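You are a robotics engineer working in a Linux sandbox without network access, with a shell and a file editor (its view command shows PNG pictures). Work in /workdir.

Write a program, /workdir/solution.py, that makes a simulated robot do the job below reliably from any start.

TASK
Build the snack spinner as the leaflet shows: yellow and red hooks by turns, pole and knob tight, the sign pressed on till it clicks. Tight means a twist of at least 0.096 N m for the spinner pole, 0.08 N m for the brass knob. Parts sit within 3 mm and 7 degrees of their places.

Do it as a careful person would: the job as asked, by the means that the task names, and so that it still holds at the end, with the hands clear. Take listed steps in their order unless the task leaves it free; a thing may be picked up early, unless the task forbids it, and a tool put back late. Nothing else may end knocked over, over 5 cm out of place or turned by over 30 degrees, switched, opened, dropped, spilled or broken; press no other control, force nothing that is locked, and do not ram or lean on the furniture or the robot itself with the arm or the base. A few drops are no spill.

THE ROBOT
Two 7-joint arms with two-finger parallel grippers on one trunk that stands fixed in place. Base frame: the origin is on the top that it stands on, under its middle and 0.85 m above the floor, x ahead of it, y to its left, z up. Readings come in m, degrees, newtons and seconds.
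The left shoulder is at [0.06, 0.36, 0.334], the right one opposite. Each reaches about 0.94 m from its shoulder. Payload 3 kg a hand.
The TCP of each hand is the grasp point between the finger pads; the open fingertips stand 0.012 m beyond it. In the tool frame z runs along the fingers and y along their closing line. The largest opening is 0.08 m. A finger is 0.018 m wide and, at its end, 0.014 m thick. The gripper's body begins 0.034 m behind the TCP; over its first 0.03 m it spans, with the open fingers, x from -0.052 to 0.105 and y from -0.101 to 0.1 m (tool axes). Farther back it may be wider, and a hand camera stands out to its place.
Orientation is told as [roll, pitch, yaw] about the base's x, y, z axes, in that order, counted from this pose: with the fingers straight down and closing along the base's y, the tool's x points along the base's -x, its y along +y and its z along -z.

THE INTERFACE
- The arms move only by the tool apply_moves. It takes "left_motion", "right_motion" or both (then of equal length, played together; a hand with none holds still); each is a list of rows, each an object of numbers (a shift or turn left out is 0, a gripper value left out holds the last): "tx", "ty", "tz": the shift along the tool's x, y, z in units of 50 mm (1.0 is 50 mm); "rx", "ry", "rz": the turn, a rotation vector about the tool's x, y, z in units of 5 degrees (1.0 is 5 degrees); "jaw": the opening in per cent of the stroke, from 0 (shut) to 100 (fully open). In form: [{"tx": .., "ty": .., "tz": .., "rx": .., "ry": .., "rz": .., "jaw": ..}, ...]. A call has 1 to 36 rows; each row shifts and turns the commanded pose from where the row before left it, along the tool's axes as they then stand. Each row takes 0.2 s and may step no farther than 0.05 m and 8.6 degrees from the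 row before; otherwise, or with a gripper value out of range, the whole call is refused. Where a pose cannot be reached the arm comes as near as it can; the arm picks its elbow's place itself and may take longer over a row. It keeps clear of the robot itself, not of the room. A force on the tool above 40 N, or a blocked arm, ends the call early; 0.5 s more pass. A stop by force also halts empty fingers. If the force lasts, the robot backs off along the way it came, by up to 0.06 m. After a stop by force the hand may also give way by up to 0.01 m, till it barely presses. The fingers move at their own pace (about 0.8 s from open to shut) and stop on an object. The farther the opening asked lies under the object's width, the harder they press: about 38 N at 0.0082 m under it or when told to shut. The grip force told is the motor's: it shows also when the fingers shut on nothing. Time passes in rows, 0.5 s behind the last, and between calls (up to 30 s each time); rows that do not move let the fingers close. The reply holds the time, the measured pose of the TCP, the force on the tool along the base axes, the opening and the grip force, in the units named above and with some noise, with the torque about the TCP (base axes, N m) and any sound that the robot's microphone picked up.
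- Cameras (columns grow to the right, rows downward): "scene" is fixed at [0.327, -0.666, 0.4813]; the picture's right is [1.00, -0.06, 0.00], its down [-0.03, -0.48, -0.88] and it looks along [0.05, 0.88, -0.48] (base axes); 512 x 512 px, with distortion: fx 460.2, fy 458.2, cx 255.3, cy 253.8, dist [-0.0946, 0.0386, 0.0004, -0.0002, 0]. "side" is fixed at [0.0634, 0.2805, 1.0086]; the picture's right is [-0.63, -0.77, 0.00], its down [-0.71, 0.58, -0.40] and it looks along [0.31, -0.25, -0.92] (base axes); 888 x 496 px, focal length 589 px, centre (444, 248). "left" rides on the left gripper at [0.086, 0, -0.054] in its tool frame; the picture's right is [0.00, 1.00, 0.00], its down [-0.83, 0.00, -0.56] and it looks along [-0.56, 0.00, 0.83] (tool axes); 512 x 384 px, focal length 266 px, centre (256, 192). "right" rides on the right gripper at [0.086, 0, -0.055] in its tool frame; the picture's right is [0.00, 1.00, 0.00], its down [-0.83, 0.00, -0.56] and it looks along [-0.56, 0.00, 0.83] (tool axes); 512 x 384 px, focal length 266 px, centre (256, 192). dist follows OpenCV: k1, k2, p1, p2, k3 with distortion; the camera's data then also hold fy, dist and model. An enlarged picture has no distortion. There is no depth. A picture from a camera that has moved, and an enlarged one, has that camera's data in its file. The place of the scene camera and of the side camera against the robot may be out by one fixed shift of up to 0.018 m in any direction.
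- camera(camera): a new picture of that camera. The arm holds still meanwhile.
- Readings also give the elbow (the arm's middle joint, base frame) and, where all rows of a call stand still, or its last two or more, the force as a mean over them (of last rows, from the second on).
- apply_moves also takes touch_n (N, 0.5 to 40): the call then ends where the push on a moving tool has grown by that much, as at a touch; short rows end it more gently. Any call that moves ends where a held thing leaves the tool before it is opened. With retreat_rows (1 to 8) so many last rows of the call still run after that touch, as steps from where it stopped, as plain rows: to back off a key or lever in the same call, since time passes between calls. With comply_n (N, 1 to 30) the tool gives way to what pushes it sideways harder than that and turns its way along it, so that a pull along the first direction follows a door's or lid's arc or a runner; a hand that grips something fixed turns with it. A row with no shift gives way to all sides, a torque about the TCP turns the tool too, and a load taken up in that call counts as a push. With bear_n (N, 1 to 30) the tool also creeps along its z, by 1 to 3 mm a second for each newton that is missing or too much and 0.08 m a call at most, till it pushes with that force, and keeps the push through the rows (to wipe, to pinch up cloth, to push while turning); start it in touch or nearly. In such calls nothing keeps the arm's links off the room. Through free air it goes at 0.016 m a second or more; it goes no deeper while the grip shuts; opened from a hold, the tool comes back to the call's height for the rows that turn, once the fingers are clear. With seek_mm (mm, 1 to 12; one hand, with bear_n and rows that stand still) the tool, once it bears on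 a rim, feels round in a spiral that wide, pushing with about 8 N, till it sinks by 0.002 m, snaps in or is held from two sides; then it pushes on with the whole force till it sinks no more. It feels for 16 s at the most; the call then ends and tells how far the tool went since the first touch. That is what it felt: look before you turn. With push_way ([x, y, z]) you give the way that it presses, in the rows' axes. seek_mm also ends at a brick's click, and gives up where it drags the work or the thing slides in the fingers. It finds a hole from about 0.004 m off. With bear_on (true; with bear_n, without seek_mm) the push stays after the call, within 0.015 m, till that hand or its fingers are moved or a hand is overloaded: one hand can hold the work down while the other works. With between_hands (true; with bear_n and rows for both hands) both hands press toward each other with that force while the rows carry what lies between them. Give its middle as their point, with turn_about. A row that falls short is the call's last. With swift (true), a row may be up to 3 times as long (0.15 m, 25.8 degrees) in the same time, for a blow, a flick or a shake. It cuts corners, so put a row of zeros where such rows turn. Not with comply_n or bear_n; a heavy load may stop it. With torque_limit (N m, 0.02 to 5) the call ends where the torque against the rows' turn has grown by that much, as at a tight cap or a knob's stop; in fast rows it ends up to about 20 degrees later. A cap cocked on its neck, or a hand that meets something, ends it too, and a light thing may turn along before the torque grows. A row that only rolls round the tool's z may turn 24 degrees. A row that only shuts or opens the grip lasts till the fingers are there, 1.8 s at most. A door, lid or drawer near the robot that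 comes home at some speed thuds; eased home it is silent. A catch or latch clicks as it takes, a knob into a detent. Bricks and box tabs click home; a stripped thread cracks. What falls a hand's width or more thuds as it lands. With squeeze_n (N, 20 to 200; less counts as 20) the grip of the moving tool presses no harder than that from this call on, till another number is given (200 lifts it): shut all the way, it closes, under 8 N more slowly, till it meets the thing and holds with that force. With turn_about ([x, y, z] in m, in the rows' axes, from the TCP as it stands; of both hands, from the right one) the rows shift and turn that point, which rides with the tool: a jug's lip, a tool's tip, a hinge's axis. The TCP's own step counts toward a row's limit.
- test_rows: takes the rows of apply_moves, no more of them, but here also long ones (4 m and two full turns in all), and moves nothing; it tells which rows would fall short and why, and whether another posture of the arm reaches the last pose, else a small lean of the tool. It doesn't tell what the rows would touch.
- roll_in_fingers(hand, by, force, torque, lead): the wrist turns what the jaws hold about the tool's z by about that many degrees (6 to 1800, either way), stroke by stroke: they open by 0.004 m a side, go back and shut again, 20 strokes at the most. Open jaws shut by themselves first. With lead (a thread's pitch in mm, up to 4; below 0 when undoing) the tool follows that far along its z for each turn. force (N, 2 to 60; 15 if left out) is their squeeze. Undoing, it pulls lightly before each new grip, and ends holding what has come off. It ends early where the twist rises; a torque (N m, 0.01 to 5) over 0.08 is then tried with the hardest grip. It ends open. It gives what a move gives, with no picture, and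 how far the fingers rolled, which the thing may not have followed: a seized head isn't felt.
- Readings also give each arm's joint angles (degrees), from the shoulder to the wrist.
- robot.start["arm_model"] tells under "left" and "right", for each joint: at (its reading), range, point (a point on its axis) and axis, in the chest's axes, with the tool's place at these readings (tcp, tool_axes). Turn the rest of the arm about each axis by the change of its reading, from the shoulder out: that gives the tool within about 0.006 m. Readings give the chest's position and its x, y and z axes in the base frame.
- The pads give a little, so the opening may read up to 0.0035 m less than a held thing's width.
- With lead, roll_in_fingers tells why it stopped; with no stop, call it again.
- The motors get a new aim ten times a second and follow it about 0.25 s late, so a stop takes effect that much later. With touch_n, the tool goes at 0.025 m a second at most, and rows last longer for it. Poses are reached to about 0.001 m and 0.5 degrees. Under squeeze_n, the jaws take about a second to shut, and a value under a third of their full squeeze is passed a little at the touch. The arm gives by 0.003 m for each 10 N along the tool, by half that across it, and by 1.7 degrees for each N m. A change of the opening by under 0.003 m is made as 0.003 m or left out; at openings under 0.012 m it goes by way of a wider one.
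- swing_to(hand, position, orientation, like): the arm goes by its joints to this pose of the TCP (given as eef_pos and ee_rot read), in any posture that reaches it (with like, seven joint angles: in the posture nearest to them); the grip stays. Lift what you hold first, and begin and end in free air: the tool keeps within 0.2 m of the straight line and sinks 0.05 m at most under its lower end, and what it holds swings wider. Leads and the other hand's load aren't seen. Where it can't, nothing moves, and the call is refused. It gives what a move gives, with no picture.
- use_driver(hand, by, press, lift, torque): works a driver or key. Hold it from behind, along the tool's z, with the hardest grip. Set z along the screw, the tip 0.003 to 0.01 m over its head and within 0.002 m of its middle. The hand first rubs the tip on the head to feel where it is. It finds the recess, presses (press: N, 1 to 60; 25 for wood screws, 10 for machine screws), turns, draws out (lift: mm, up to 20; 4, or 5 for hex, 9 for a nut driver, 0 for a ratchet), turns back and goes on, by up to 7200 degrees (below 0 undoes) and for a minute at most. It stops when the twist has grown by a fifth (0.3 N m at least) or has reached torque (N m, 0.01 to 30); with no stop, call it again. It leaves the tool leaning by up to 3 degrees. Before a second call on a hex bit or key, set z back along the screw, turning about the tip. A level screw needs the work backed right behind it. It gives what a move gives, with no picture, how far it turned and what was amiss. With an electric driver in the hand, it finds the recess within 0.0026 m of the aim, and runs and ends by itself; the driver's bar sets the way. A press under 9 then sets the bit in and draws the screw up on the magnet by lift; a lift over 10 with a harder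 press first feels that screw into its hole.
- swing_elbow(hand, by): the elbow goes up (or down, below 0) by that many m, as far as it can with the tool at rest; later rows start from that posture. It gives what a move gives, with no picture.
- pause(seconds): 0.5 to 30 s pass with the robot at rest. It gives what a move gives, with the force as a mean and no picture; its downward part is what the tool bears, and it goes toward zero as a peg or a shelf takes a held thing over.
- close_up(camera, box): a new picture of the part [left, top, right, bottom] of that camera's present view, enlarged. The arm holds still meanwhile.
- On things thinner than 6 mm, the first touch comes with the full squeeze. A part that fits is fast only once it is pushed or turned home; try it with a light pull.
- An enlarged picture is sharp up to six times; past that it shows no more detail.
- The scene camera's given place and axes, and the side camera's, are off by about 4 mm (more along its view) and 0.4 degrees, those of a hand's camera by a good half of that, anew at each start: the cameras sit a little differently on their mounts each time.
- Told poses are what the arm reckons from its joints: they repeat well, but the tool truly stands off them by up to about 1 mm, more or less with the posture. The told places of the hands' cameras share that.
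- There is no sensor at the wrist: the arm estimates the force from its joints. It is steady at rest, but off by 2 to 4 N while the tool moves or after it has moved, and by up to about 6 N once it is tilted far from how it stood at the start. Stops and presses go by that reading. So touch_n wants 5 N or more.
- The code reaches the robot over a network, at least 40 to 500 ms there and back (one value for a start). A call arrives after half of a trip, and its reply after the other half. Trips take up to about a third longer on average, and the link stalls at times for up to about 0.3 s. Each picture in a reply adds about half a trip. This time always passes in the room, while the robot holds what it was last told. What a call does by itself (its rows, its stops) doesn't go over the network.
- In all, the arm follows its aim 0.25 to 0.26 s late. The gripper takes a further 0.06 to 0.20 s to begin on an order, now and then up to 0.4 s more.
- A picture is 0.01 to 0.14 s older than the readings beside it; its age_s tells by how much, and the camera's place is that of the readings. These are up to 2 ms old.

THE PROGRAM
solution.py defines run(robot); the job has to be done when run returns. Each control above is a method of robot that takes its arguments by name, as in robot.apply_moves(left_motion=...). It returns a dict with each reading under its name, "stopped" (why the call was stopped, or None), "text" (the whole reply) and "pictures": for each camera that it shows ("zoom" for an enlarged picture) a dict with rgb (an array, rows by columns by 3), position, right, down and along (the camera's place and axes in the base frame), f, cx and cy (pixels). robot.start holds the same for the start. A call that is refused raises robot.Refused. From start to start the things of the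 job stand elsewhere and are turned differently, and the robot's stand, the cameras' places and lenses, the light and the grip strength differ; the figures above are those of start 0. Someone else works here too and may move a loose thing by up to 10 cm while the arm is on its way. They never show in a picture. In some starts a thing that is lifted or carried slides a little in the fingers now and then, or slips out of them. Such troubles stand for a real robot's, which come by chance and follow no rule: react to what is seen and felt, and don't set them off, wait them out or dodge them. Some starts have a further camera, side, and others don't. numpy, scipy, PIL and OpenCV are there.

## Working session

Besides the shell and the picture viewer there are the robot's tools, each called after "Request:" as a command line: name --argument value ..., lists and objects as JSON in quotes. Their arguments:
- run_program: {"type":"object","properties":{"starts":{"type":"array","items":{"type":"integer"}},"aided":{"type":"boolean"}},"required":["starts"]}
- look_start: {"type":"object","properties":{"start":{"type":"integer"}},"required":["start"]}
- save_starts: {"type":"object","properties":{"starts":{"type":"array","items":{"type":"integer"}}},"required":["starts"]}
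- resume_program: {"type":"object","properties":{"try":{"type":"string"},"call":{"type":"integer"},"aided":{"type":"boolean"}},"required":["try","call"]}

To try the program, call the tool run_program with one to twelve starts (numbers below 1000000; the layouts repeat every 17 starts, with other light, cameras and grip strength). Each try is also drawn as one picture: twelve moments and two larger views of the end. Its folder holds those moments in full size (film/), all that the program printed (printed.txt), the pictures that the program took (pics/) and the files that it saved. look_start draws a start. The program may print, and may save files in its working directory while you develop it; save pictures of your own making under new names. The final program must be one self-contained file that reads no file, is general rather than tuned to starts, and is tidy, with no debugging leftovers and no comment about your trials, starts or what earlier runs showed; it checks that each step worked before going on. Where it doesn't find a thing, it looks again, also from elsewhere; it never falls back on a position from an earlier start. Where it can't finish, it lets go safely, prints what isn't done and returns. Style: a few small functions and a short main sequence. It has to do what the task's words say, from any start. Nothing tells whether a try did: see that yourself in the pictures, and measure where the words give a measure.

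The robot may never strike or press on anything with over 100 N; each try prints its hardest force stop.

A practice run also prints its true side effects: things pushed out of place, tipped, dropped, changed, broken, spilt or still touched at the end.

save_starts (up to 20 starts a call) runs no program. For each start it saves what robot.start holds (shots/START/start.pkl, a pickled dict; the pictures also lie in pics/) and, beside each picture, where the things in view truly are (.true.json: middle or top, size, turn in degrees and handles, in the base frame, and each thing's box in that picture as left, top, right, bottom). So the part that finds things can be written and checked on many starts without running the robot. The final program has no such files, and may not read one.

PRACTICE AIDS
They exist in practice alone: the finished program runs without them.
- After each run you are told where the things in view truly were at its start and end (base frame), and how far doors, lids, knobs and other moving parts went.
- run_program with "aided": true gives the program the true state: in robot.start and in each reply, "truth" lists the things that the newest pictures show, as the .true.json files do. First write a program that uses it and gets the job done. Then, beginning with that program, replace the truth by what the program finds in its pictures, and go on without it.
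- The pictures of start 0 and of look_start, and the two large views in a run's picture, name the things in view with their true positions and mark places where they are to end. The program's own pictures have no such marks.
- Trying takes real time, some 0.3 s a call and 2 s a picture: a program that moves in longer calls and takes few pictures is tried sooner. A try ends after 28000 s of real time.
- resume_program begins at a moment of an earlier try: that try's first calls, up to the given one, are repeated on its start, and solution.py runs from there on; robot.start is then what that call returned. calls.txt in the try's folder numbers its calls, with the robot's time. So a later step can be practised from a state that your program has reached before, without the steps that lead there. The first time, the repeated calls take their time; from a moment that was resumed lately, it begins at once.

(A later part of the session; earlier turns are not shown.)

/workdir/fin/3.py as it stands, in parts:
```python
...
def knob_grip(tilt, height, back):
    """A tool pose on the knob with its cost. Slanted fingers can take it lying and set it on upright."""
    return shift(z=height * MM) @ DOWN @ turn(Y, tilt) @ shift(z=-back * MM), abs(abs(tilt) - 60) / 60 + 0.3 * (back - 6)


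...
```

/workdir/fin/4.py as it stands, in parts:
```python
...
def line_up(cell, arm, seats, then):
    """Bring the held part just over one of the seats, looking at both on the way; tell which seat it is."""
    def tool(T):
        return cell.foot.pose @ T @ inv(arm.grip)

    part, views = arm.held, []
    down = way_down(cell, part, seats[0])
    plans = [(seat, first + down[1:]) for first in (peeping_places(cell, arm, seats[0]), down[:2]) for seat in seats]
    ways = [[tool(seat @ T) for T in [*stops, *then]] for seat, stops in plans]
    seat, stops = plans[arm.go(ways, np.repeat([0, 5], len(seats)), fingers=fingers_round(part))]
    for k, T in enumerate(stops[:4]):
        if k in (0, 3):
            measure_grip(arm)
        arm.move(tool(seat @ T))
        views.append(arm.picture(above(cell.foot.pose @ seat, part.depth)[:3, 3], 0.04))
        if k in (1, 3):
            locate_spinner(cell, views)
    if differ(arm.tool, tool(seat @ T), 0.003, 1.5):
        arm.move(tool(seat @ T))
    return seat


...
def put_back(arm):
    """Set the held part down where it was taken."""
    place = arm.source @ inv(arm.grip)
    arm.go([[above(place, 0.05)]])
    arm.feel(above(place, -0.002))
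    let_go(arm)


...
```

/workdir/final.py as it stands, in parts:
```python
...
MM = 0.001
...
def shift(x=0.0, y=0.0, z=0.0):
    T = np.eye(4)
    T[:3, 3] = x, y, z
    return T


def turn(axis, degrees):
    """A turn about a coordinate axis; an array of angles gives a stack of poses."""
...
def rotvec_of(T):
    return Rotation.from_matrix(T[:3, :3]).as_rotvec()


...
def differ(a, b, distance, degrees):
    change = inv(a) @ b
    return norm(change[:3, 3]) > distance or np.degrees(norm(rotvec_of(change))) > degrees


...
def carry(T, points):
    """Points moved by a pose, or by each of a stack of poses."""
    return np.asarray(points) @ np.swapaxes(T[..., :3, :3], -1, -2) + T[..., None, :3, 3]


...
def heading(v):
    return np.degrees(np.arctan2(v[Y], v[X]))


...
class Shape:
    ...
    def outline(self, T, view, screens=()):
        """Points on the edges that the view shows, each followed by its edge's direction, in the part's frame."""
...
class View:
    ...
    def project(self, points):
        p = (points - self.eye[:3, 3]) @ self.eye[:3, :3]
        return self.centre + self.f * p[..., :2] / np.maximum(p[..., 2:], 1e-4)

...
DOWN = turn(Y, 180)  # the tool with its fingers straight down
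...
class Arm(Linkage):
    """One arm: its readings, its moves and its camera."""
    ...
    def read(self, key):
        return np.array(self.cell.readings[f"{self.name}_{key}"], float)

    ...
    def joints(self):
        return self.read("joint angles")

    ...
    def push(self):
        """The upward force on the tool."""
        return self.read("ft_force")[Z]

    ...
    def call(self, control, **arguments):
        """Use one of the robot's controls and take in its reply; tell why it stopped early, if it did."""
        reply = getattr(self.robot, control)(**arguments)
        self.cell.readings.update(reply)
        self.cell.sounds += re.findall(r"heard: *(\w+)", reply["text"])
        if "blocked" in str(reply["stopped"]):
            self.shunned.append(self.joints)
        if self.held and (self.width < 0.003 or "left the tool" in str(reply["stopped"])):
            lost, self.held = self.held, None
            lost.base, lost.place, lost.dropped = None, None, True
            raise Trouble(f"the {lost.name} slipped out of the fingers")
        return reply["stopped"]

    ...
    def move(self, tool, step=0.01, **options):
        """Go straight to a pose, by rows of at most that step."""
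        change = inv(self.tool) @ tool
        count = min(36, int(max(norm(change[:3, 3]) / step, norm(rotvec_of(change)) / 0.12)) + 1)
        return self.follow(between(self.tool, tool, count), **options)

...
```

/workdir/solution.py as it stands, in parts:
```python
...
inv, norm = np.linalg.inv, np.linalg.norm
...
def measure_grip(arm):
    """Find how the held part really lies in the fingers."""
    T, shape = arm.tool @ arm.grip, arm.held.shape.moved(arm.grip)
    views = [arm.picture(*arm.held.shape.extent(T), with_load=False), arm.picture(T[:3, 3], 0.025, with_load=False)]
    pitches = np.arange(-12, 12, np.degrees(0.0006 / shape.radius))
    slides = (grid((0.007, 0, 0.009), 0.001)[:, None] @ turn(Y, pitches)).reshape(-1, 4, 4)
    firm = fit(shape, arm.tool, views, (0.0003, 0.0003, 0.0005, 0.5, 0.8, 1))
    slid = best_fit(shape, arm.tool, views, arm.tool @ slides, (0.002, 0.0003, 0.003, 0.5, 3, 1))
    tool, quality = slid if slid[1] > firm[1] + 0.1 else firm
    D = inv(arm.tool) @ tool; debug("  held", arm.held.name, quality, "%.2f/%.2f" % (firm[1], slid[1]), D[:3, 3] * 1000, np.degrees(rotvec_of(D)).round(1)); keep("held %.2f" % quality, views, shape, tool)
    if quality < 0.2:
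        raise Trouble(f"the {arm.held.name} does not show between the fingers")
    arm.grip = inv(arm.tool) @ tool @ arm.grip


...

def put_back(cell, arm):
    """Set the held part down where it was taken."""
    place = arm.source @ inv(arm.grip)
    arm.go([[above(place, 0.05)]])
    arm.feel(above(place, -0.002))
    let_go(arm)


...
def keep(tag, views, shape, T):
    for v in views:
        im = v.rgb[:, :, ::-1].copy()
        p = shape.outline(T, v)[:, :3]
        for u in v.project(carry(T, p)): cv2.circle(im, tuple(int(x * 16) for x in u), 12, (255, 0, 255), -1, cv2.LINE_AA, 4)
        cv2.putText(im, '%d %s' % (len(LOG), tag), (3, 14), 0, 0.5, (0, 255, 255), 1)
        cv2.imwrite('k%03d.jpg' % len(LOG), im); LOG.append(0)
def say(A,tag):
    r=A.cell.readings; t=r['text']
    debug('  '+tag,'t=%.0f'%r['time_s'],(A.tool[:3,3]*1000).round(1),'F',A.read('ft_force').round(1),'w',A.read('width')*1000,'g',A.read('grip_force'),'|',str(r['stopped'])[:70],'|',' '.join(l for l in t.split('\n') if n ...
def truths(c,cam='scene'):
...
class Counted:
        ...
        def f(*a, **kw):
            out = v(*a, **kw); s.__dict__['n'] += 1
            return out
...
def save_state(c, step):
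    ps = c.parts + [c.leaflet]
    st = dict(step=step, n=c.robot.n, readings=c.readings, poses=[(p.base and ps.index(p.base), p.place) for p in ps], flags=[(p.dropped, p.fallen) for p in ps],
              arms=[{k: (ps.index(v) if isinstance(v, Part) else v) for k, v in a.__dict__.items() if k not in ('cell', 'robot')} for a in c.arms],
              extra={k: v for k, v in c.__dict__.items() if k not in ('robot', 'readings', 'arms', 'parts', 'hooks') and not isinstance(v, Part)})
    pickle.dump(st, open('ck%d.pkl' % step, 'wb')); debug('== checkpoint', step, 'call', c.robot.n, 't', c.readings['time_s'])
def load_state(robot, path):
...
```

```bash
    seats = free_holes(cell, hook)
    if hook.base is cell.hook_board:
        slide_board(cell, hook)
    if hook.base is not cell.foot and cell.hooks_on(cell.foot):
        turn_hub(cell, hook, seats)
    put_on(cell, hook, seats)


def press_sign(cell, sign):
    """Set the sign on the knob, in line with a pair of hooks, and press harder and harder till it clicks."""
    cell.sounds = []
    arm = bring(cell, sign, seats_at(233.5, heading(cell.hub.place[:3, X]) + np.arange(0, 360, 60)))
    for force in (10, 15, 20, 25, 30):
        if "snap" not in cell.sounds:
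            arm.rows([{}] * 5, bear_n=force)
    let_go(arm)
    if "snap" not in cell.sounds:
        raise Trouble("the sign did not click")
    check_seat(cell, arm, sign)


# ---------------------------------------------------------------- the job

def clear_hands(cell):
    for arm in cell.arms:
        if arm.tool[Z, 3] < 0.33:
            if arm.held:
                arm.move(above(arm.tool, 0.05))
            else:
                let_go(arm)


def recover(cell):
    """Get the hands clear and, if anything has been lost from sight, look round again."""
    clear_hands(cell)
    if any(part.place is None and not cell.holder(part) for part in cell.parts):
        cell.unseen = [OVER_TABLE]
        if cell.foot.pose is None:
            arm = survey(cell, [cell.foot])
            locate_spinner(cell, [arm.picture(above(cell.foot.pose, 0.12)[:3, 3], 0.14)], yaw=180, reach=0.004)
        find_parts(cell)
        find_hooks(cell)
        cell.unseen = []


def persist(cell, step, part, *details):
    """Carry out a step, and try again where it goes wrong."""
    for attempt in range(5):
        try:
            if attempt:
                recover(cell)
            if part.fallen:
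                hand_over(cell, part)
            return step(cell, part, *details)
        except (Trouble, cell.robot.Refused) as trouble:
            print(f"Trouble at the {part.name}: {trouble}.")
    raise Trouble(f"the {part.name} could not be fitted")


def put_back(arm):
    """Set the held part down where it was taken."""
    place = arm.source @ inv(arm.grip)
    arm.go([[above(place, 0.05)]])
    arm.feel(above(place, -0.002))
    let_go(arm)


def withdraw(cell):
    """End with both hands empty and clear of the work."""
    cell.unseen = []
    try:
        clear_hands(cell)
        for arm in sorted(cell.arms, key=lambda arm: arm.held is not None):
            if arm.held:
                put_back(arm)
            arm.park()
    except (Trouble, cell.robot.Refused) as trouble:
        print(f"The hands are not clear: {trouble}.")


def run(robot):
    cell = Cell(robot)
    steps = [(fit_pole, cell.pole), (put_on, cell.ring, seats_at(172)), (put_on, cell.hub, seats_at(180)),
             (fit_knob, cell.knob), *[(hang, hook) for hook in cell.hooks], (press_sign, cell.sign)]
    try:
        look_round(cell)
        while steps:
            persist(cell, *steps[0])
            steps.pop(0)
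        print("The spinner is built.")
    except (Trouble, robot.Refused) as trouble:
        print(f"Stopped: {trouble}. Not done: {', '.join(step[1].name for step in steps)}.")
    finally:
        withdraw(cell)
EOF
cat fin/[1-4].py > final.py; wc final.py; awk 'length>120{print FILENAME":"FNR": "length}' final.py
cat > chk.py <<'EOF'
import ast,sys,builtins,re
src=open(sys.argv[1]).read(); t=ast.parse(src)
import symtable
top=symtable.symtable(src,'f','exec'); g={s.get_name() for s in top.get_symbols() if s.is_assigned() or s.is_imported() or s.is_namespace()}
def walk(tb):
    for s in tb.get_symbols():
        if s.is_global() and s.is_referenced() and s.get_name() not in g and not hasattr(builtins,s.get_name()): print('undefined',tb.get_name(),s.get_name())
        if tb.get_type()=='function' and s.is_local() and not s.is_referenced() and s.get_name() not in('_','self','.0') and not any(s.get_name() in [x.get_name() for x in c.get_symbols()] for c in tb.get_children()): print('unused local',tb.get_name(),s.get_name())
    for c in tb.get_children(): walk(c)
walk(top)
for n in ast.walk(t):
    if isinstance(n,(ast.FunctionDef,ast.ClassDef)) and len(re.findall(r'\b%s\b'%n.name,src))<2: print('unused def',n.name)
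for n in g:
    if len(re.findall(r'\b%s\b'%n,src))<2: print('unused',n)
print(sorted((n.end_lineno-n.lineno+1,n.name) for n in ast.walk(t) if isinstance(n,ast.FunctionDef))[-8:])
EOF
python3 chk.py final.py; python3 -c "import final"; cat off.py | head -40; cat rep.py
```

```text
 1542  9940 74736 final.py
final.py:791: 121
unused local between change
unused local placed T
unused local edges_of a
unused local edges_of b
unused local find_edges view
unused local find_edges along
unused local find_edges spots
unused local fit shape
unused local fit screens
unused local fits moves
unused local fits play
unused local fits screens
unused local finger_balls opening
unused local finger_balls finger
unused local picture load_screens
unused local lying level
unused local lying tilt
unused local lying axis
unused local grips height
unused local grips at
unused local hooks_on base
unused local spinner but
unused local screens but
unused local best least
unused local bottles_in stats
unused local seat_cost hold
unused local seat_cost stops
unused local seat_cost seat
unused local grip_options seats
unused local grip_options at
unused local peeping_places seen
unused local line_up then
unused local fit_pole hold
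unused local slide_board hook
unused local free_holes hung
[(19, 'scan'), (19, 'survey'), (20, 'fit'), (20, 'line_up'), (21, '__init__'), (21, 'postures'), (23, 'hand_over'), (25, 'route')]
import pickle,json,glob,time,sys
for f in ('src/a_geom','src/b_arm','src/c_view','src/d_parts','src/d2_find','src/e_job','src/z_dbg'): exec(open(f'/workdir/{f}.py').read())
class Fake:
    def __init__(s,n): s.start=pickle.load(open(f'shots/{n}/start.pkl','rb'))
def zoom(o,point,radius):
    whole=View(o['whole'],o['eye'],o['screens']); n=o['big']['f']/whole.f
    k=np.clip(whole.f*radius/carry(inv(whole.eye),[point])[0,2]/192,1/6,1); half=whole.size/2*k
    c=np.clip(whole.project(point)-half,0,whole.size-2*half)
    M=np.array([[n*k,0,n*c[0]+0.5*n*k-0.5],[0,n*k,n*c[1]+0.5*n*k-0.5]])
    rgb=cv2.warpAffine(o['big']['rgb'],M,(512,384),flags=cv2.INTER_LINEAR|cv2.WARP_INVERSE_MAP)
    return View(dict(rgb=rgb,f=whole.f/k,cx=(256-c[0])/k,cy=(192-c[1])/k),o['eye'],o['screens'])
NAMES={'leaflet':'spinner leaflet','hub':'spinner hub','sign':'snack sign','part board':'pole board'}
def error(part,T,truth):
    ts=[t for t in truth if t['name']==NAMES.get(part.name,part.name)]
    if part.name=='part board':
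        s=[t for t in truth if t['name']=='snack sign'][0]; ts=[dict(centre=(shift(*s['centre'][:2],0.0105)@turn(Z,s['yaw']+90)@shift(-0.09))[:3,3])]
    m=part.shape.middle if part.name!='leaflet' else part.mark
    return min((carry(T,[m])[0]-t['centre'] for t in ts),key=norm)*1000 if ts else np.ones(3)*999
def true_screens(truth):
    L=[t for t in truth if t['name']=='spinner leaflet']; y=max(t['centre'][1] for t in truth if t['name'] in('crown cap','beer bottle'))
    s=[box((0.2,1),(-1,y+0.04),(0,0.28))]
    if not L: L=[t for t in things(CUR) if t['name']=='spinner leaflet']
    s+=placed(shift(*L[0]['centre'][:2],0)@turn(Z,L[0]['yaw']+90)@shift(-0.0964),[bar((-2,2),(-210,210),(0,328),turn(Y,36))])
    return s
from mont import mont
def overlay(v,shape,T,txt='',small=0):
    im=v.rgb[:,:,::-1].copy()
    for u in v.project(carry(T,shape.outline(T,v)[:,:3])): cv2.circle(im,tuple(int(x*16) for x in u),10,(255,0,255),-1,cv2.LINE_AA,4)
    cv2.putText(im,txt,(135,115) if small else (5,15),0,0.5,(0,255,255),1)
    return im

def things(n):
    out={}
    for f in glob.glob(f'shots/{n}/pics/*.true.json'):
        for t in json.load(open(f))['things']: out[t['name'],tuple(t['centre'])]=t
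    return list(out.values())
import sys,glob,re
for d in sorted(glob.glob(f'/workdir/runs/{sys.argv[1]}_*'),key=lambda s:int(s.split('start')[1])):
    try: L=open(d+'/log.txt').read().split('\n')
    except: print(d,'no log'); continue
    print('==',d.split('/')[-1],'layout',int(d.split('start')[1])%17)
    step=-1
    for l in L:
        if l.startswith('== check'): step=l.split()[2]
        m=re.match(r'  held (.*?) ([\d.]+) (?:[\d./]+ )?\[(.*?)\] \[(.*?)\]',l)
        if m:
            a=[float(x) for x in m[3].split()]; b=[float(x) for x in m[4].split()]
            if max(map(abs,a))>2 or max(map(abs,b))>2 or float(m[2])<0.3: print(' ',step,l)
        m=re.match(r'  locate (.*?) \[(.*?)\] \[',l)
        if m and max(map(float,m[2].split()))<0.35: print(' ',step,l)
        if l.startswith('!!') or l.startswith('  twists') or 'bear' in l and 'snap' in l: print(' ',step,l[:200])
        if l.startswith('hub') and not l.endswith(' 0'): print(' ',step,'turn',l.split(']')[-1])
```

```bash
cd /workdir && python3 - <<'EOF'
def sub(f,a,b):
    s=open(f).read(); assert s.count(a)==1,(f,a,s.count(a)); open(f,'w').write(s.replace(a,b))
sub('fin/3.py','''    return shift(z=height * MM) @ DOWN @ turn(Y, tilt) @ shift(z=-back * MM), abs(abs(tilt) - 60) / 60 + 0.3 * (back - 6)
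''','''    cost = abs(abs(tilt) - 60) / 60 + 0.3 * (back - 6)
    return shift(z=height * MM) @ DOWN @ turn(Y, tilt) @ shift(z=-back * MM), cost
''')
sub('fin/4.py','''    if differ(arm.tool, tool(seat @ T), 0.003, 1.5):
        arm.move(tool(seat @ T))
''','''    if differ(arm.tool, tool(seat @ stops[3]), 0.003, 1.5):
        arm.move(tool(seat @ stops[3]))
''')
sub('fin/4.py','''def put_back(arm):
    """Set the held part down where it was taken."""
    place = arm.source @ inv(arm.grip)
''','''def put_back(cell, arm):
    """Set the held part down where it was taken."""
    place, cell.unseen = arm.source @ inv(arm.grip), []
''')
sub('fin/4.py','''    cell.unseen = []
    try:
        clear_hands''','''    try:
        clear_hands''')
sub('fin/4.py','put_back(arm)\n','put_back(cell, arm)\n')
EOF
cat > wrap.py <<'EOF'


# ---- logging wrappers
import pickle
LOG = []
_print = print
def debug(*a):
    with open('log.txt', 'a') as f: _print(*[np.round(x, 2) if isinstance(x, (np.ndarray, float)) else x for x in a], file=f)
def print(*a, **k):
    _print(*a, **k); debug('!!', *a)
np.set_printoptions(suppress=True, linewidth=200)
def keep(tag, views, shape, T):
    for v in views:
        im = v.rgb[:, :, ::-1].copy()
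        p = shape.outline(T, v)[:, :3]
        for u in v.project(carry(T, p)): cv2.circle(im, tuple(int(x * 16) for x in u), 12, (255, 0, 255), -1, cv2.LINE_AA, 4)
        cv2.putText(im, '%d %s' % (len(LOG), tag), (3, 14), 0, 0.5, (0, 255, 255), 1)
        cv2.imwrite('k%03d.jpg' % len(LOG), im); LOG.append(0)
def say(A, tag):
    r = A.cell.readings
    debug('  ' + tag, A.name, 't=%.0f' % r['time_s'], (A.tool[:3, 3] * 1000).round(1), 'F', A.read('ft_force').round(1), 'w', A.width * 1000, 'g', A.read('grip_force'), '|', str(r['stopped'])[:70])
def wrap(f):
    name = f.__name__[1:]; old = globals()[name]
    globals()[name] = lambda *a, **k: f(old, *a, **k)
FITS = []
@wrap
def _best_fit(old, shape, guess, views, *a, **k):
    r = old(shape, guess, views, *a, **k); FITS.append((r, views, shape)); return r
@wrap
def _locate(old, part, views, *a, **k):
    P = part.pose; FITS.clear()
    try: old(part, views, *a, **k)
    finally:
        T = FITS[0][0][0] if part.pose is None else part.pose; D = inv(P) @ T; q = np.array([f[0][1] for f in FITS])
        debug("  locate", part.name, q, T[:3, 3] * 1000, D[:3, 3] * 1000, np.degrees(rotvec_of(D)).round(1), 'k%d' % len(LOG)); keep("%s %.2f" % (part.name, q.max()), views, part.shape, T)
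@wrap
def _measure_grip(old, arm):
    g = arm.grip; FITS.clear()
    try: old(arm)
    finally:
        D = arm.grip @ inv(g); (T, q), views, shape = FITS[0]
        debug("  held", arm.held.name, float(q), D[:3, 3] * 1000, np.degrees(rotvec_of(D)).round(1), 'k%d' % len(LOG)); keep("held %.2f" % q, views, shape, arm.tool @ D)
@wrap
def _recognise(old, part, guess, view, screens):
    r = old(part, guess, view, screens)
    if r[0] > 0.3: debug('  seen', part.name, float(r[0]), (carry(r[1], [part.shape.middle])[0] * 1000).round(), 'k%d' % len(LOG)); keep("%s %.2f" % (part.name, r[0]), [view], part.shape, r[1])
    return r
@wrap
def _hover(old, cell, part, *a):
    arm, hold = old(cell, part, *a); debug('grip', part.name, arm.name, arm.joints.round(), 't', cell.readings['time_s']); return arm, hold
@wrap
def _lower(old, arm, seat):
    h = old(arm, seat); say(arm, 'down %.1f' % (h * 1000)); return h
TW = []
@wrap
def _stroke(old, *a, **k):
    t = old(*a, **k)
    if k: TW.append(t)
    return t
@wrap
def _screw(old, *a, **k):
    TW.clear()
    try: old(*a, **k)
    finally: debug('  twists', np.array(TW))
@wrap
def _guide(old, cell, hooks, moves):
    debug('guide', hooks[0].base.name, 'turn', heading(moves[-1][:3, 0]), 'x', moves[-1][0, 3] * 1000); old(cell, hooks, moves)
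STEP = []
@wrap
def _persist(old, cell, step, part, *d):
    debug('== checkpoint', len(STEP), part.name, 't', cell.readings['time_s']); STEP.append(0); old(cell, step, part, *d)
_call = Arm.call
def _c(s, control, **k):
    try: return _call(s, control, **k)
    finally:
        r = s.cell.readings
        if r['stopped'] and 'touch_n' not in k or 'heard' in r['text']: say(s, 'event %s %s' % (control, re.findall(r"heard: *(\w+)", r["text"])))
Arm.call = _c
_weigh = Arm.weigh
def _w(s):
    w = _weigh(s); debug('  weigh', float(w)); return w
Arm.weigh = _w
EOF
cat > mkf.sh <<'EOF'
# usage: sh mkf.sh [extra files]   (no extras: the final file)
cd /workdir; cat fin/[1-4].py > final.py; cat final.py "$@" > solution.py
awk 'length>120{print FILENAME":"FNR": "length}' final.py; python3 chk.py final.py | grep -v "unused local"; python3 -c "import solution"
EOF
sh mkf.sh wrap.py; df -h /workdir | tail -1
```

```text
[(19, 'scan'), (19, 'survey'), (20, 'fit'), (20, 'line_up'), (21, '__init__'), (21, 'postures'), (23, 'hand_over'), (25, 'route')]
/dev/vda        252G  3.4G   78G   5% /
```

Request:
run_program --starts '[101,102,103]'

```text
start 101: the program ran to its end; ended at 1548 s after 1026 calls; force stops 0; side effects: none; picture: runs/068_start101/film.png
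truly, at the start (base frame, m): spinner foot middle [0.254, 0.105, 0.018], turned 8.0 degrees; bearing ring middle [0.223, -0.149, 0.014], turned 147.0 degrees; spinner hub middle [0.307, -0.098, 0.021], turned 14.0 degrees; yellow hook middle [0.245, 0.356, 0.023], turned -93.0 degrees; yellow hook middle [0.285, 0.354, 0.023], turned -93.0 degrees; red hook middle [0.325, 0.351, 0.023], turned -93.0 degrees; red hook middle [0.365, 0.349, 0.023], turned -93.0 degrees; yellow hook middle [0.405, 0.346, 0.023], turned -93.0 degrees; red hook middle [0.445, 0.344, 0.023], turned -93.0 degrees; spinner pole middle [0.362, -0.205, 0.106], turned -89.0 degrees; brass knob middle [0.287, -0.203, 0.023], turned -110.0 degrees; snack sign middle [0.421, -0.16, 0.042], turned -89.0 degrees; spinner leaflet middle [0.613, 0.071, 0.133], turned -83.0 degrees; hook board middle [0.345, 0.346, 0.011], turned -93.0 degrees; right curtain middle [0.176, 0.723, 0.359], slid to 0.6446 (shut 0.0, open 0.806); crown cap middle [0.49, -0.343, 0.273], turned -52.0 degrees
truly, at the end (base frame, m): spinner foot middle [0.253, 0.105, 0.018], turned 8.0 degrees; bearing ring middle [0.253, 0.106, 0.176], turned -90.0 degrees; spinner hub middle [0.254, 0.105, 0.191], turned -128.0 degrees; yellow hook middle [0.297, 0.16, 0.202], turned 52.0 degrees; yellow hook middle [0.28, 0.04, 0.202], turned -68.0 degrees; red hook middle [0.323, 0.095, 0.202], turned -8.0 degrees; red hook middle [0.228, 0.17, 0.202], turned 112.0 degrees; yellow hook middle [0.184, 0.116, 0.202], turned 172.0 degrees; red hook middle [0.21, 0.05, 0.202], turned -128.0 degrees; spinner pole middle [0.253, 0.105, 0.118], turned 76.0 degrees; brass knob middle [0.253, 0.105, 0.224], turned -29.0 degrees; snack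 sign middle [0.253, 0.105, 0.266], turned -8.0 degrees; crown cap middle [0.392, -0.351, 0.273], turned -76.0 degrees; crown cap middle [0.421, -0.485, 0.273], turned -98.0 degrees; crown cap middle [0.49, -0.343, 0.273], turned -52.0 degrees; crown cap middle [0.513, -0.463, 0.273], turned -112.0 degrees
truly, parts that move: right curtain slides from 0 (shut) to 806 (open) mm: 644.6 at the start, 644.6 to 644.6 on the way, 644.6 at the end; ring pull turns from 0 (shut) to 85 (open) degrees: -0 at the start, -0 to -0 on the way, -0 at the end
Trouble at the yellow hook: no hand can take the yellow hook.
The spinner is built.

start 102: the program ran to its end; ended at 1763 s after 1154 calls; force stops 0; side effects: none; picture: runs/068_start102/film.png
truly, at the start (base frame, m): spinner foot middle [0.313, 0.119, 0.018], turned -63.0 degrees; bearing ring middle [0.206, -0.225, 0.004], turned 179.0 degrees; spinner hub middle [0.375, -0.047, 0.019], turned -82.0 degrees; yellow hook middle [0.245, 0.354, 0.023], turned -90.0 degrees; yellow hook middle [0.285, 0.354, 0.023], turned -90.0 degrees; red hook middle [0.325, 0.354, 0.023], turned -90.0 degrees; red hook middle [0.365, 0.354, 0.023], turned -90.0 degrees; yellow hook middle [0.405, 0.354, 0.023], turned -90.0 degrees; red hook middle [0.445, 0.354, 0.023], turned -90.0 degrees; spinner pole middle [0.392, -0.176, 0.106], turned -88.0 degrees; brass knob middle [0.23, 0.065, 0.013], turned 87.0 degrees; snack sign middle [0.45, -0.128, 0.042], turned -88.0 degrees; spinner leaflet middle [0.613, 0.038, 0.133], turned -94.0 degrees; hook board middle [0.345, 0.35, 0.011], turned -90.0 degrees; bean packet middle [0.18, 0.59, 0.06], turned -90.0 degrees; right curtain middle [0.175,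 0.723, 0.359], slid to 0.6446 (shut 0.0, open 0.806)
truly, at the end (base frame, m): spinner foot middle [0.313, 0.119, 0.018], turned -63.0 degrees; bearing ring middle [0.313, 0.119, 0.176], turned -106.0 degrees; spinner hub middle [0.313, 0.119, 0.191], turned 51.0 degrees; yellow hook middle [0.358, 0.173, 0.202], turned 51.0 degrees; yellow hook middle [0.338, 0.053, 0.202], turned -69.0 degrees; red hook middle [0.383, 0.108, 0.202], turned -9.0 degrees; red hook middle [0.289, 0.185, 0.202], turned 111.0 degrees; yellow hook middle [0.244, 0.13, 0.202], turned 171.0 degrees; red hook middle [0.269, 0.065, 0.202], turned -129.0 degrees; spinner pole middle [0.313, 0.119, 0.118], turned -29.0 degrees; brass knob middle [0.313, 0.119, 0.224], turned 138.0 degrees; snack sign middle [0.313, 0.119, 0.266], turned -69.0 degrees; crown cap middle [0.392, -0.351, 0.273], turned -76.0 degrees; crown cap middle [0.421, -0.485, 0.273], turned -98.0 degrees; crown cap middle [0.49, -0.343, 0.273], turned -52.0 degrees; crown cap middle [0.513, -0.463, 0.273], turned -112.0 degrees
truly, parts that move: right curtain slides from 0 (shut) to 806 (open) mm: 644.6 at the start, 644.6 to 644.6 on the way, 644.6 at the end; ring pull turns from 0 (shut) to 85 (open) degrees: -0 at the start, -0 to -0 on the way, -0 at the end
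Trouble at the hub: the hub slipped out of the fingers.
The spinner is built.

start 103: the program ran to its end; ended at 1367 s after 1006 calls; force stops 0; side effects: none; picture: runs/068_start103/film.png
truly, at the start (base frame, m): spinner foot middle [0.318, 0.19, 0.018], turned -133.0 degrees; bearing ring middle [0.436, -0.129, 0.004], turned 89.0 degrees; spinner hub middle [0.354, -0.007, 0.021], turned -93.0 degrees; yellow hook middle [0.242, 0.452, 0.023], turned -89.0 degrees; yellow hook middle [0.282, 0.452, 0.023], turned -89.0 degrees; red hook middle [0.322, 0.453, 0.023], turned -89.0 degrees; red hook middle [0.362, 0.453, 0.023], turned -89.0 degrees; yellow hook middle [0.402, 0.454, 0.023], turned -89.0 degrees; red hook middle [0.442, 0.454, 0.023], turned -89.0 degrees; spinner pole middle [0.381, -0.078, 0.106], turned -93.0 degrees; brass knob middle [0.292, -0.096, 0.023], turned -43.0 degrees; snack sign middle [0.443, -0.036, 0.042], turned -93.0 degrees; spinner leaflet middle [0.638, 0.128, 0.133], turned -90.0 degrees; hook board middle [0.342, 0.449, 0.011], turned -89.0 degrees; crown cap middle [0.49, -0.243, 0.273], turned -52.0 degrees; bean packet middle [0.18, 0.69, 0.06], turned -90.0 degrees
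truly, at the end (base frame, m): spinner foot middle [0.318, 0.19, 0.018], turned -133.0 degrees; bearing ring middle [0.317, 0.19, 0.176], turned -174.0 degrees; spinner hub middle [0.317, 0.19, 0.191], turned 24.0 degrees; yellow hook middle [0.253, 0.162, 0.202], turned -156.0 degrees; yellow hook middle [0.325, 0.26, 0.202], turned 84.0 degrees; red hook middle [0.31, 0.12, 0.202], turned -96.0 degrees; red hook middle [0.261, 0.231, 0.202], turned 144.0 degrees; yellow hook middle [0.374, 0.148, 0.202], turned -36.0 degrees; red hook middle [0.381, 0.218, 0.202], turned 24.0 degrees; spinner pole middle [0.318, 0.19, 0.118], turned -18.0 degrees; brass knob middle [0.318, 0.19, 0.224], turned -24.0 degrees; snack sign middle [0.318, 0.19, 0.266], turned -96.0 degrees; crown cap middle [0.421, -0.385, 0.273], turned -98.0 degrees; crown cap middle [0.373, -0.264, 0.273], turned -79.0 degrees; crown cap middle [0.513, -0.363, 0.273], turned -112.0 degrees; crown cap middle [0.495, -0.268, 0.273], turned -46.0 degrees
truly, parts that move: ring pull turns from 0 (shut) to 85 (open) degrees: -0 at the start, -0 to -0 on the way, -0 at the end
Trouble at the bearing ring: the right arm was stopped: stopped (right hand): the arm was blocked (hand on something outside); the commanded pose is now the measured one.
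The spinner is built.
```

```bash
cd /workdir && python3 rep.py 068 | cut -c1-200 | head -50; grep -n -B12 -A14 "^!! Trouble" runs/068_start103/log.txt | cut -c1-200 | head -50
```

```text
== 068_start101 layout 16
  0   twists [0.26 0.3  0.36 0.32]
  3   twists [0.22 0.26 0.27 0.26]
  4 !! Trouble at the yellow hook: no hand can take the yellow hook.
  7   held red hook 0.68 [-2.08  0.08  0.54] [-0.2 -0.3  0.1] k156
  10 !! The spinner is built.
== 068_start102 layout 0
  0   twists [0.17 0.06 0.23 0.13 0.03 0.22 0.11 0.21 0.18]
  2 !! Trouble at the hub: the hub slipped out of the fingers.
  3   held brass knob 0.24 [0.01 0.11 0.07] [-0.   0.2 -0. ] k91
  3   held brass knob 0.25 [0.   0.2  0.04] [-0.1  0.5  0.7] k93
  3   twists [0.15 0.09 0.23 0.11 0.12 0.18 0.21]
  5   held yellow hook 0.67 [-1.85 -0.25  3.97] [ 0.1  4.1 -0.1] k136
  6   held yellow hook 0.68 [ 0.94 -0.03  0.56] [0.1 3.3 0. ] k149
  9   held red hook 0.72 [-1.99  0.3   3.34] [-0.1  4.8  0.3] k206
  10 !! The spinner is built.
== 068_start103 layout 1
  0   twists [0.19 0.15 0.23 0.24]
  1 !! Trouble at the bearing ring: the right arm was stopped: stopped (right hand): the arm was blocked (hand on something outside); the commanded pose is now the measured one.
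  3   twists [0.08 0.14 0.14 0.17 0.06 0.16 0.11 0.12 0.19 0.23]
  5   held yellow hook 0.76 [-3.71 -0.02  2.38] [0.1 2.9 0. ] k104
  10 !! The spinner is built.
16-  locate spinner pole [0.55 0.52] [379.99 -78.44  10.01] [-0.16 -1.38  0.01] [ 0.1  0.1 -0. ] k13
17-  locate spinner pole [0.53 0.53] [380.11 -78.26   9.93] [ 0.12  0.18 -0.1 ] [-0.   0.1 -0. ] k14
18-  held spinner pole 0.58 [ 0.14 -0.15  0.47] [ 0.  0. -0.] k16
19-  locate spinner [0.6] [317.35 189.77   0.43] [ 0.81 -4.02  0.42] [ 0.  0. -0.] k18
20-  held spinner pole 0.62 [-0.01 -0.    0.11] [-0.2 -0.  -0. ] k20
21-  locate spinner [0.61] [317.22 189.79   0.73] [-0.14  0.02  0.3 ] [0. 0. 0.] k22
22-  down -1.0 right t=116 [317.8 190.1 191.8] F [-0.8 -1.4  3. ] w 10.0 g 28.8 | None
23-  locate spinner [0.91] [316.95 189.46   0.83] [-0.27 -0.33  0.11] [0. 0. 0.] k26
24-  locate spinner pole [0.7] [317.02 189.81  21.21] [ 0.06  0.36 -1.62] [-0.3  0.1  0. ] k28
25-  twists [0.19 0.15 0.23 0.24]
26-== checkpoint 1 bearing ring t 243.4
27-  event swing_to [] right t=253 [ 515.4 -100.2  136.2] F [ 1.7 -0.2  1.1] w 39.8 g 0.1 | stopped (right hand): the arm was blocked (hand on something outside);
28:!! Trouble at the bearing ring: the right arm was stopped: stopped (right hand): the arm was blocked (hand on something outside); the commanded pose is now the measured one.
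29-grip bearing ring left [ 58.  47.  -1.  87. -16.  73. -25.] t 270.3
30-  locate bearing ring [0.72 0.73] [ 435.32 -129.04   -0.03] [ 0.58 -1.58 -0.03] [-0.  0.  0.] k30
31-  locate bearing ring [0.7  0.69] [ 435.49 -129.26   -0.09] [ 0.17 -0.23 -0.1 ] [0. 0. 0.] k31
32-  held bearing ring 0.69 [-0.23 -0.07  0.19] [0.2 0.4 0.3] k33
33-  locate spinner [0.74] [316.45 189.48   0.75] [-0.5   0.02 -0.08] [0.2 0.1 0. ] k35
34-  held bearing ring 0.67 [-0.11 -0.08  0.25] [0.1 0.1 0.2] k37
35-  locate spinner [0.76] [316.37 189.74   0.43] [-0.08  0.26 -0.32] [0.1 0.  0. ] k39
36-  down 0.0 left t=317 [318.  187.1 189.4] F [-2.3  0.3  1.6] w 24.0 g 29.0 | None
37-  locate spinner [0.78] [316.12 190.04   0.29] [-0.25  0.3  -0.14] [-0.  0.  0.] k43
38-  locate bearing ring [0.65] [316.81 189.24 172.08] [ 0.18 -0.04 -0.21] [ 0.   0.1 -0. ] k45
39-== checkpoint 2 hub t 319.7
40-grip hub right [ 65.  16. -13. 145.  10.  20.  31.] t 337.9
41-  locate hub [0.84 0.84] [354.17  -7.22  10.08] [ 0.36 -1.81  0.08] [0.1 0.1 0. ] k47
42-  locate hub [0.83 0.82] [354.04  -7.24  10.11] [-0.14  0.05  0.04] [ 0. -0. -0.] k48
```

```bash
cd /workdir && grep -n -B22 -A14 "^!! Trouble" runs/068_start101/log.txt | cut -c1-200 | head -50;  grep -n -B6 -A10 "^!! Trouble" runs/068_start102/log.txt | cut -c1-200 | head -30
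```

```text
53-  locate spinner [0.57] [252.93 104.34   0.35] [-0.   -0.31 -0.93] [0.  0.  1.7] k69
54-  held brass knob 0.38 [ 0.03 -0.29  0.  ] [0.1 0.1 0.2] k71
55-  locate spinner [0.58] [252.95 104.36   0.34] [ 0.02  0.02 -0.01] [ 0.  -0.   5.6] k73
56-  down 4.3 left t=472 [259.7  96.  228.5] F [ 1.9 -2.3  1.4] w 25.0 g 43.0 | None
57-  down 0.3 left t=483 [261.5 100.7 223.8] F [-0.1  0.9  0.4] w 25.0 g 42.6 | None
58-grip brass knob right [ -24.   38.   98.  129.  -42.   64. -104.] t 503.7
59-  locate brass knob [0.5] [253.77 105.62 210.28] [ 0.15 -1.5  -0.06] [-0.   0.1  0. ] k77
60-  locate brass knob [0.47] [253.97 105.58 210.57] [-0.19 -0.04  0.29] [-0.   0.1 -0. ] k78
61-  locate spinner [0.84] [252.44 104.89   0.89] [-0.44  0.6   0.55] [-0.1  0.  20.8] k80
62-  locate brass knob [0.44] [253.27 105.26 204.26] [ 0.57  0.02 -0.63] [-0.1 -0.4  0. ] k82
63-  twists [0.22 0.26 0.27 0.26]
64-== checkpoint 4 yellow hook t 761.2
65-guide hook board turn 0.0 x 28.0
66-grip red hook left [  5.   6.  -7. 158.   4.  15. -99.] t 778.0
67-  locate red hook [0.56] [448.27 395.19  21.09] [-0.81  0.42  0.09] [ 0.  -0.1  0.1] k84
68-  locate red hook [0.64] [448.4  394.77  21.04] [0.37 0.15 0.03] [ 0.   0.1 -0.2] k85
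69-  seen yellow hook 0.41 [306. 363.  23.] k87
70-  seen yellow hook 0.63 [426. 349.  22.] k88
71-  seen yellow hook 0.43 [267. 366.  22.] k89
72-  seen red hook 0.48 [346. 357.  22.] k90
73-  seen red hook 0.59 [473. 344.  22.] k91
74-  seen red hook 0.56 [386. 353.  22.] k92
75:!! Trouble at the yellow hook: no hand can take the yellow hook.
76-guide hook board turn 0.0 x 18.0
77-grip red hook left [ -3.   9.   0. 154.   0.  18. -90.] t 830.8
78-  locate red hook [0.53] [472.4  395.17  21.08] [-0.47  1.09  0.08] [ 0.  -0.1 -0.1] k93
79-  locate red hook [0.57] [472.35 394.81  20.99] [ 0.32 -0.06 -0.01] [ 0.   0.1 -0.1] k94
80-  seen yellow hook 0.47 [321. 364.  22.] k96
81-  seen yellow hook 0.61 [441. 349.  22.] k97
82-  seen yellow hook 0.43 [282. 369.  22.] k98
83-  seen red hook 0.5 [361. 359.  22.] k99
84-  seen red hook 0.5 [401. 354.  22.] k100
85-  seen red hook 0.67 [491. 346.  23.] k101
86-grip yellow hook left [ 44.  10. -26. 161. 141. -17. -41.] t 905.1
87-  locate yellow hook [0.57] [288.8  419.2   20.96] [-0.05  1.05 -0.04] [-0. -0. -0.] k102
88-  locate yellow hook [0.57] [288.89 419.16  20.59] [-0.02  0.1  -0.41] [-0.  -0.3  0.2] k103
89-  weigh 2.2
36-  locate bearing ring [0.68] [312.99 118.82 172.71] [-0.03 -0.46  0.52] [-0.1 -0.  -0. ] k45
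37-== checkpoint 2 hub t 418.4
38-grip hub right [ 43.  17.   4. 139. -21.  38. -32.] t 438.0
39-  locate hub [0.76 0.18] [374.68 -50.38   7.83] [ 0.38  0.6  -0.42] [-0.2 -0.1 -0.1] k47
40-  locate hub [0.75 0.17] [374.83 -50.41   7.99] [ 0.21 -0.15 -0.22] [-0.1  0.1 -0.1] k48
41-  event swing_to [] right t=456 [433.8 -35.6 114.5] F [-0.8  2.   0.8] w 12.4 g 0.1 | stopped (right hand): the held thing left the tool; the commanded pose
42:!! Trouble at the hub: the hub slipped out of the fingers.
43-  seen hub 1.05 [408. -25.  15.] k50
44-  seen brass knob 0.57 [231.  63.  18.] k51
45-  seen sign 0.65 [ 453. -130.   37.] k52
46-  seen yellow hook 0.56 [285. 354.  23.] k53
47-  seen yellow hook 0.62 [405. 354.  22.] k54
48-  seen yellow hook 0.49 [245. 354.  22.] k55
49-  seen red hook 0.45 [325. 354.  22.] k56
50-  seen red hook 0.55 [365. 354.  22.] k57
51-  seen red hook 0.62 [446. 354.  22.] k58
52-grip hub right [ 35.  23.  11. 131. -23.  40. -25.] t 554.7
```

```bash
cd /workdir && grep -n "" runs/068_start103/calls.txt | awk -F'[ :]' '{print}' | grep -E " (24[0-9]|25[0-9])(\.[0-9]+)? s" | cut -c1-260 | head -20; head -3 runs/068_start103/calls.txt | cut -c1-200; head -15 runs/068_start103/log.txt | cut -c1-160; ls runs/068_start103/film; grep -h "blocked" runs/06[0-7]_*/log.txt | cut -c1-200 | head -20
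```

```text
180:180 240.3 s apply_moves
181:181 241.8 s apply_moves
182:182 243.4 s apply_moves
183:183 243.5 s close_up
184:184 243.5 s close_up
185:185 248.3 s apply_moves
186:186 249.9 s swing_to
187:187 251.6 s swing_to
188:188 253.2 s swing_to
189:189 254.2 s apply_moves
190:190 255.9 s apply_moves
191:191 259.4 s swing_to
1 2.4 s apply_moves
2 2.5 s close_up
3 2.5 s close_up
  seen leaflet 0.68 [613. 130. 131.] k0
  seen spinner foot 0.6 [317. 194.  18.] k1
  seen hub 1.08 [353.  -6.  22.] k2
  seen sign 0.71 [443. -35.  38.] k3
  seen brass knob 0.58 [292. -95.  22.] k4
  seen spinner pole 0.61 [380. -77. 105.] k5
  seen bearing ring 0.67 [ 435. -127.    7.] k6
  seen yellow hook 0.56 [281. 451.  23.] k7
  seen yellow hook 0.6 [401. 453.  22.] k8
  seen yellow hook 0.62 [241. 451.  22.] k9
  seen red hook 0.61 [441. 453.  23.] k10
  seen red hook 0.43 [360. 452.  22.] k11
  seen red hook 0.59 [321. 452.  21.] k12
== checkpoint 0 spinner pole t 43.0
grip spinner pole right [ 22. -12.  20. 149.   6.  42.   7.] t 74.0
00_0s.png
01_56s.png
02_94s.png
03_150s.png
04_207s.png
05_326s.png
06_450s.png
07_655s.png
08_766s.png
09_946s.png
10_1110s.png
11_1367s.png
   TEXT apply_moves [  74.    38.   -88.4  162.3 -102.8  -12.     6.8] stops so far: 1 stopped in row 10 (left hand): the arm was blocked (arm near the robot's body); the commanded pose is now the mea
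  trouble the left arm was stopped on its way: stopped in row 10 (left hand): the arm was blocked (arm near the robot's body); the commanded pose is now the measured one [  74.    38.   -88.4  162.3 -
   TEXT apply_moves [  69.9   38.5  -85.3  164.1 -118.9   -9.9   19.6] stops so far: 1 stopped in row 3 (left hand): the arm was blocked (arm near the robot's body); the commanded pose is now the meas
  down stopped in row 3 (left hand): the arm was blocked (arm near the robot's body); the commanded pose is now the measured one [  69.9   38.5  -85.3  164.1 -118.9   -9.9   19.6] [ 0.58  0.81 11.48] 
   TEXT apply_moves [  69.7   38.3  -85.1  164.2 -118.8   -9.6   19.5] stops so far: 2 stopped in row 2 (left hand): the arm was blocked (arm near the robot's body); the commanded pose is now the meas
  again stopped in row 2 (left hand): the arm was blocked (arm near the robot's body); the commanded pose is now the measured one [  69.7   38.3  -85.1  164.2 -118.8   -9.6   19.5] [ 0.38  0.61 10.78]
   TEXT apply_moves [ 16.9  -7.4 -50.  169.9 -72.5  19.7 -51.1] stops so far: 3 stopped in row 23 (left hand): the arm was blocked (arm near the robot's body); the commanded pose is now the measured o
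  trouble the left arm was stopped on its way: stopped in row 23 (left hand): the arm was blocked (arm near the robot's body); the commanded pose is now the measured one [ 16.9  -7.4 -50.  169.9 -72.5
   blocked left [  56.9   28.8  -88.7  163.4 -116.4  -17.4   -0.8]
!! yellow hook: the left hand was stopped: stopped in row 2 (left hand): the arm was blocked (arm near the robot's body); the commanded pose is now the measured one
   blocked left [ 18.8  -6.8 -50.8 169.7 -71.6  19.9 -49.7]
!! red hook: the left arm was stopped on its way: stopped in row 23 (left hand): the arm was blocked (arm near the robot's body); the commanded pose is now the measured one
   blocked left [-89.6   2.4  63.1 164.1 -73.8  23.3 -49.6]
!! red hook: the left arm was stopped on its way: stopped in row 5 (left hand): the arm was blocked (arm near the robot's body); the commanded pose is now the measured one
```

View /workdir/runs/068_start103/film.png

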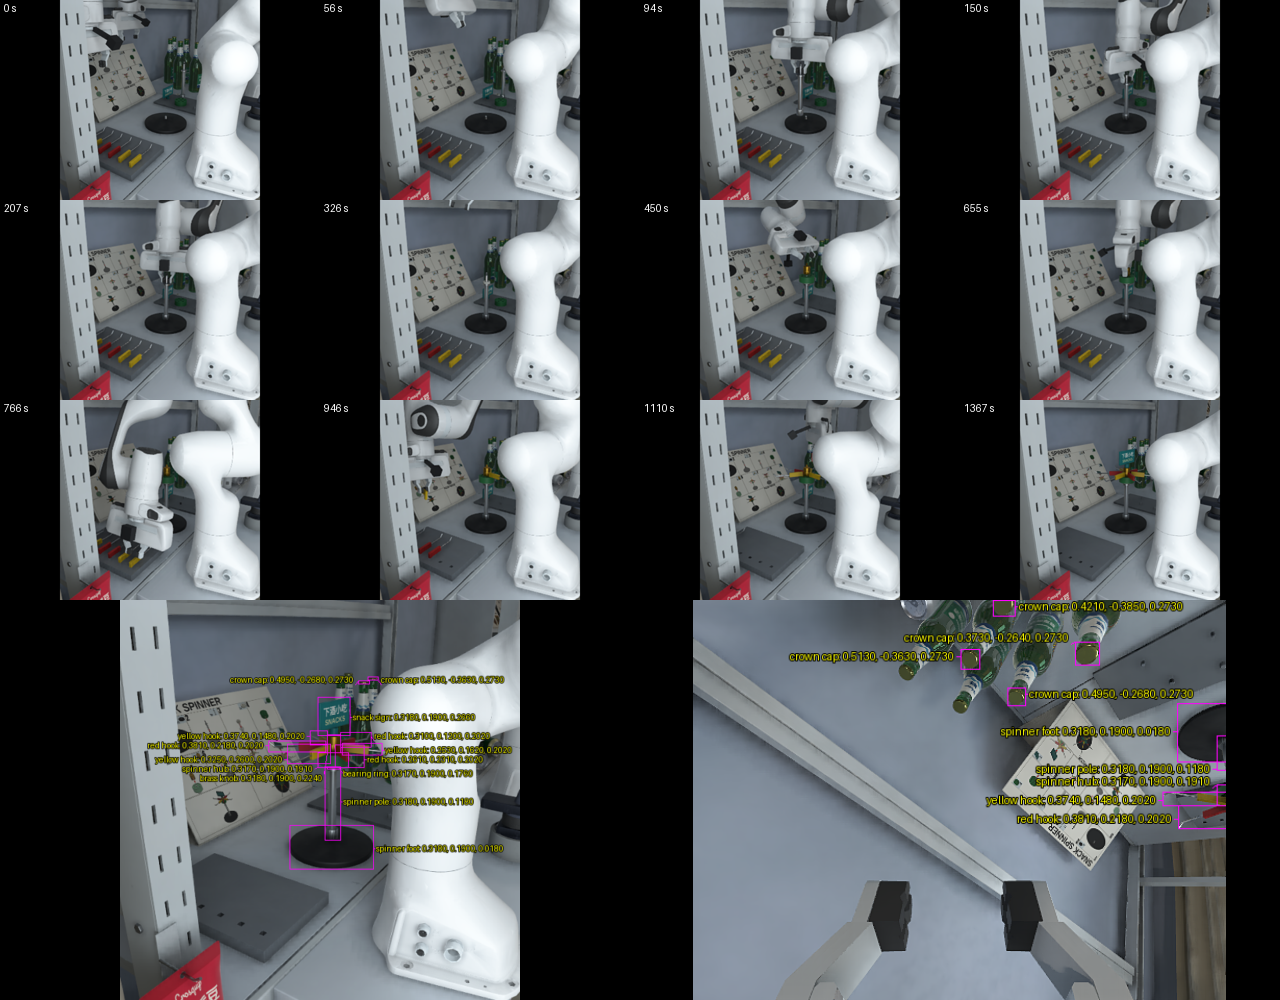

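```bash
cd /workdir && ls runs/068_start103/pics | head -30; cat runs/068_start103/pics/$(ls runs/068_start103/pics | grep json | sed -n 7p); grep -h "^room" runs/06[67]_*/log.txt | head -20; grep -l "^room" runs/06[67]_*/log.txt | head -20
```

```text
000_left.json
000_left.png
000_right.json
000_right.png
000_scene.json
000_scene.png
000_side.json
000_side.png
002_zoom.json
002_zoom.png
003_zoom.json
003_zoom.png
006_zoom.json
006_zoom.png
007_zoom.json
007_zoom.png
012_right.json
012_right.png
013_zoom.json
013_zoom.png
014_right.json
014_right.png
017_right.json
017_right.png
018_zoom.json
018_zoom.png
022_right.json
022_right.png
023_zoom.json
023_zoom.png
{"position": [0.2704, 0.358, 0.3502], "right": [-0.0007, 1.0, 0.0014], "down": [0.8276, -0.0002, 0.5613], "along": [0.5613, 0.0015, -0.8276], "f": 972.9, "cx": -245.0, "cy": -193.8, "age_s": 0.112}room [array([ 0.6  , -0.315,  0.14 ]), array([0.682, 0.069, 0.086]), array([0.595, 0.524, 1.   ])]
room [array([ 0.6  , -0.314,  0.14 ]), array([0.698, 0.106, 0.086]), array([0.595, 0.526, 1.   ])]
room [array([ 0.6  , -0.267,  0.14 ]), array([0.676, 0.108, 0.086]), array([0.595, 0.573, 1.   ])]
room [array([ 0.6  , -0.318,  0.14 ]), array([0.691, 0.092, 0.086]), array([0.595, 0.522, 1.   ])]
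room [array([ 0.6  , -0.316,  0.14 ]), array([0.663, 0.098, 0.086]), array([0.595, 0.523, 1.   ])]
room [array([ 0.6  , -0.319,  0.14 ]), array([0.676, 0.168, 0.086]), array([0.595, 0.524, 1.   ])]
room [array([ 0.6  , -0.317,  0.14 ]), array([0.69 , 0.133, 0.086]), array([0.595, 0.528, 1.   ])]
room [array([ 0.6  , -0.316,  0.14 ]), array([0.67 , 0.061, 0.086]), array([0.595, 0.52 , 1.   ])]
room [array([ 0.6  , -0.314,  0.14 ]), array([0.694, 0.063, 0.086]), array([0.595, 0.521, 1.   ])]
room [array([ 0.6  , -0.316,  0.14 ]), array([0.69 , 0.028, 0.086]), array([0.595, 0.523, 1.   ])]
room [array([ 0.6  , -0.314,  0.14 ]), array([0.655, 0.127, 0.086]), array([0.595, 0.522, 1.   ])]
room [array([ 0.6  , -0.316,  0.14 ]), array([0.677, 0.079, 0.086]), array([0.595, 0.52 , 1.   ])]
room [array([ 0.6  , -0.317,  0.14 ]), array([0.676, 0.034, 0.086]), array([0.595, 0.522, 1.   ])]
room [array([ 0.6  , -0.218,  0.14 ]), array([0.701, 0.128, 0.086]), array([0.595, 0.621, 1.   ])]
room [array([ 0.6  , -0.317,  0.14 ]), array([0.689, 0.097, 0.086]), array([0.595, 0.527, 1.   ])]
room [array([ 0.6  , -0.314,  0.14 ]), array([0.693, 0.092, 0.086]), array([0.595, 0.524, 1.   ])]
room [array([ 0.6 , -0.22,  0.14]), array([0.701, 0.211, 0.086]), array([0.595, 0.629, 1.   ])]
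runs/066_start71/log.txt
runs/066_start74/log.txt
runs/066_start76/log.txt
runs/066_start77/log.txt
runs/066_start78/log.txt
runs/066_start87/log.txt
runs/067_start100/log.txt
runs/067_start79/log.txt
runs/067_start80/log.txt
runs/067_start81/log.txt
runs/067_start82/log.txt
runs/067_start84/log.txt
runs/067_start85/log.txt
runs/067_start86/log.txt
runs/067_start89/log.txt
runs/067_start90/log.txt
runs/067_start92/log.txt
```

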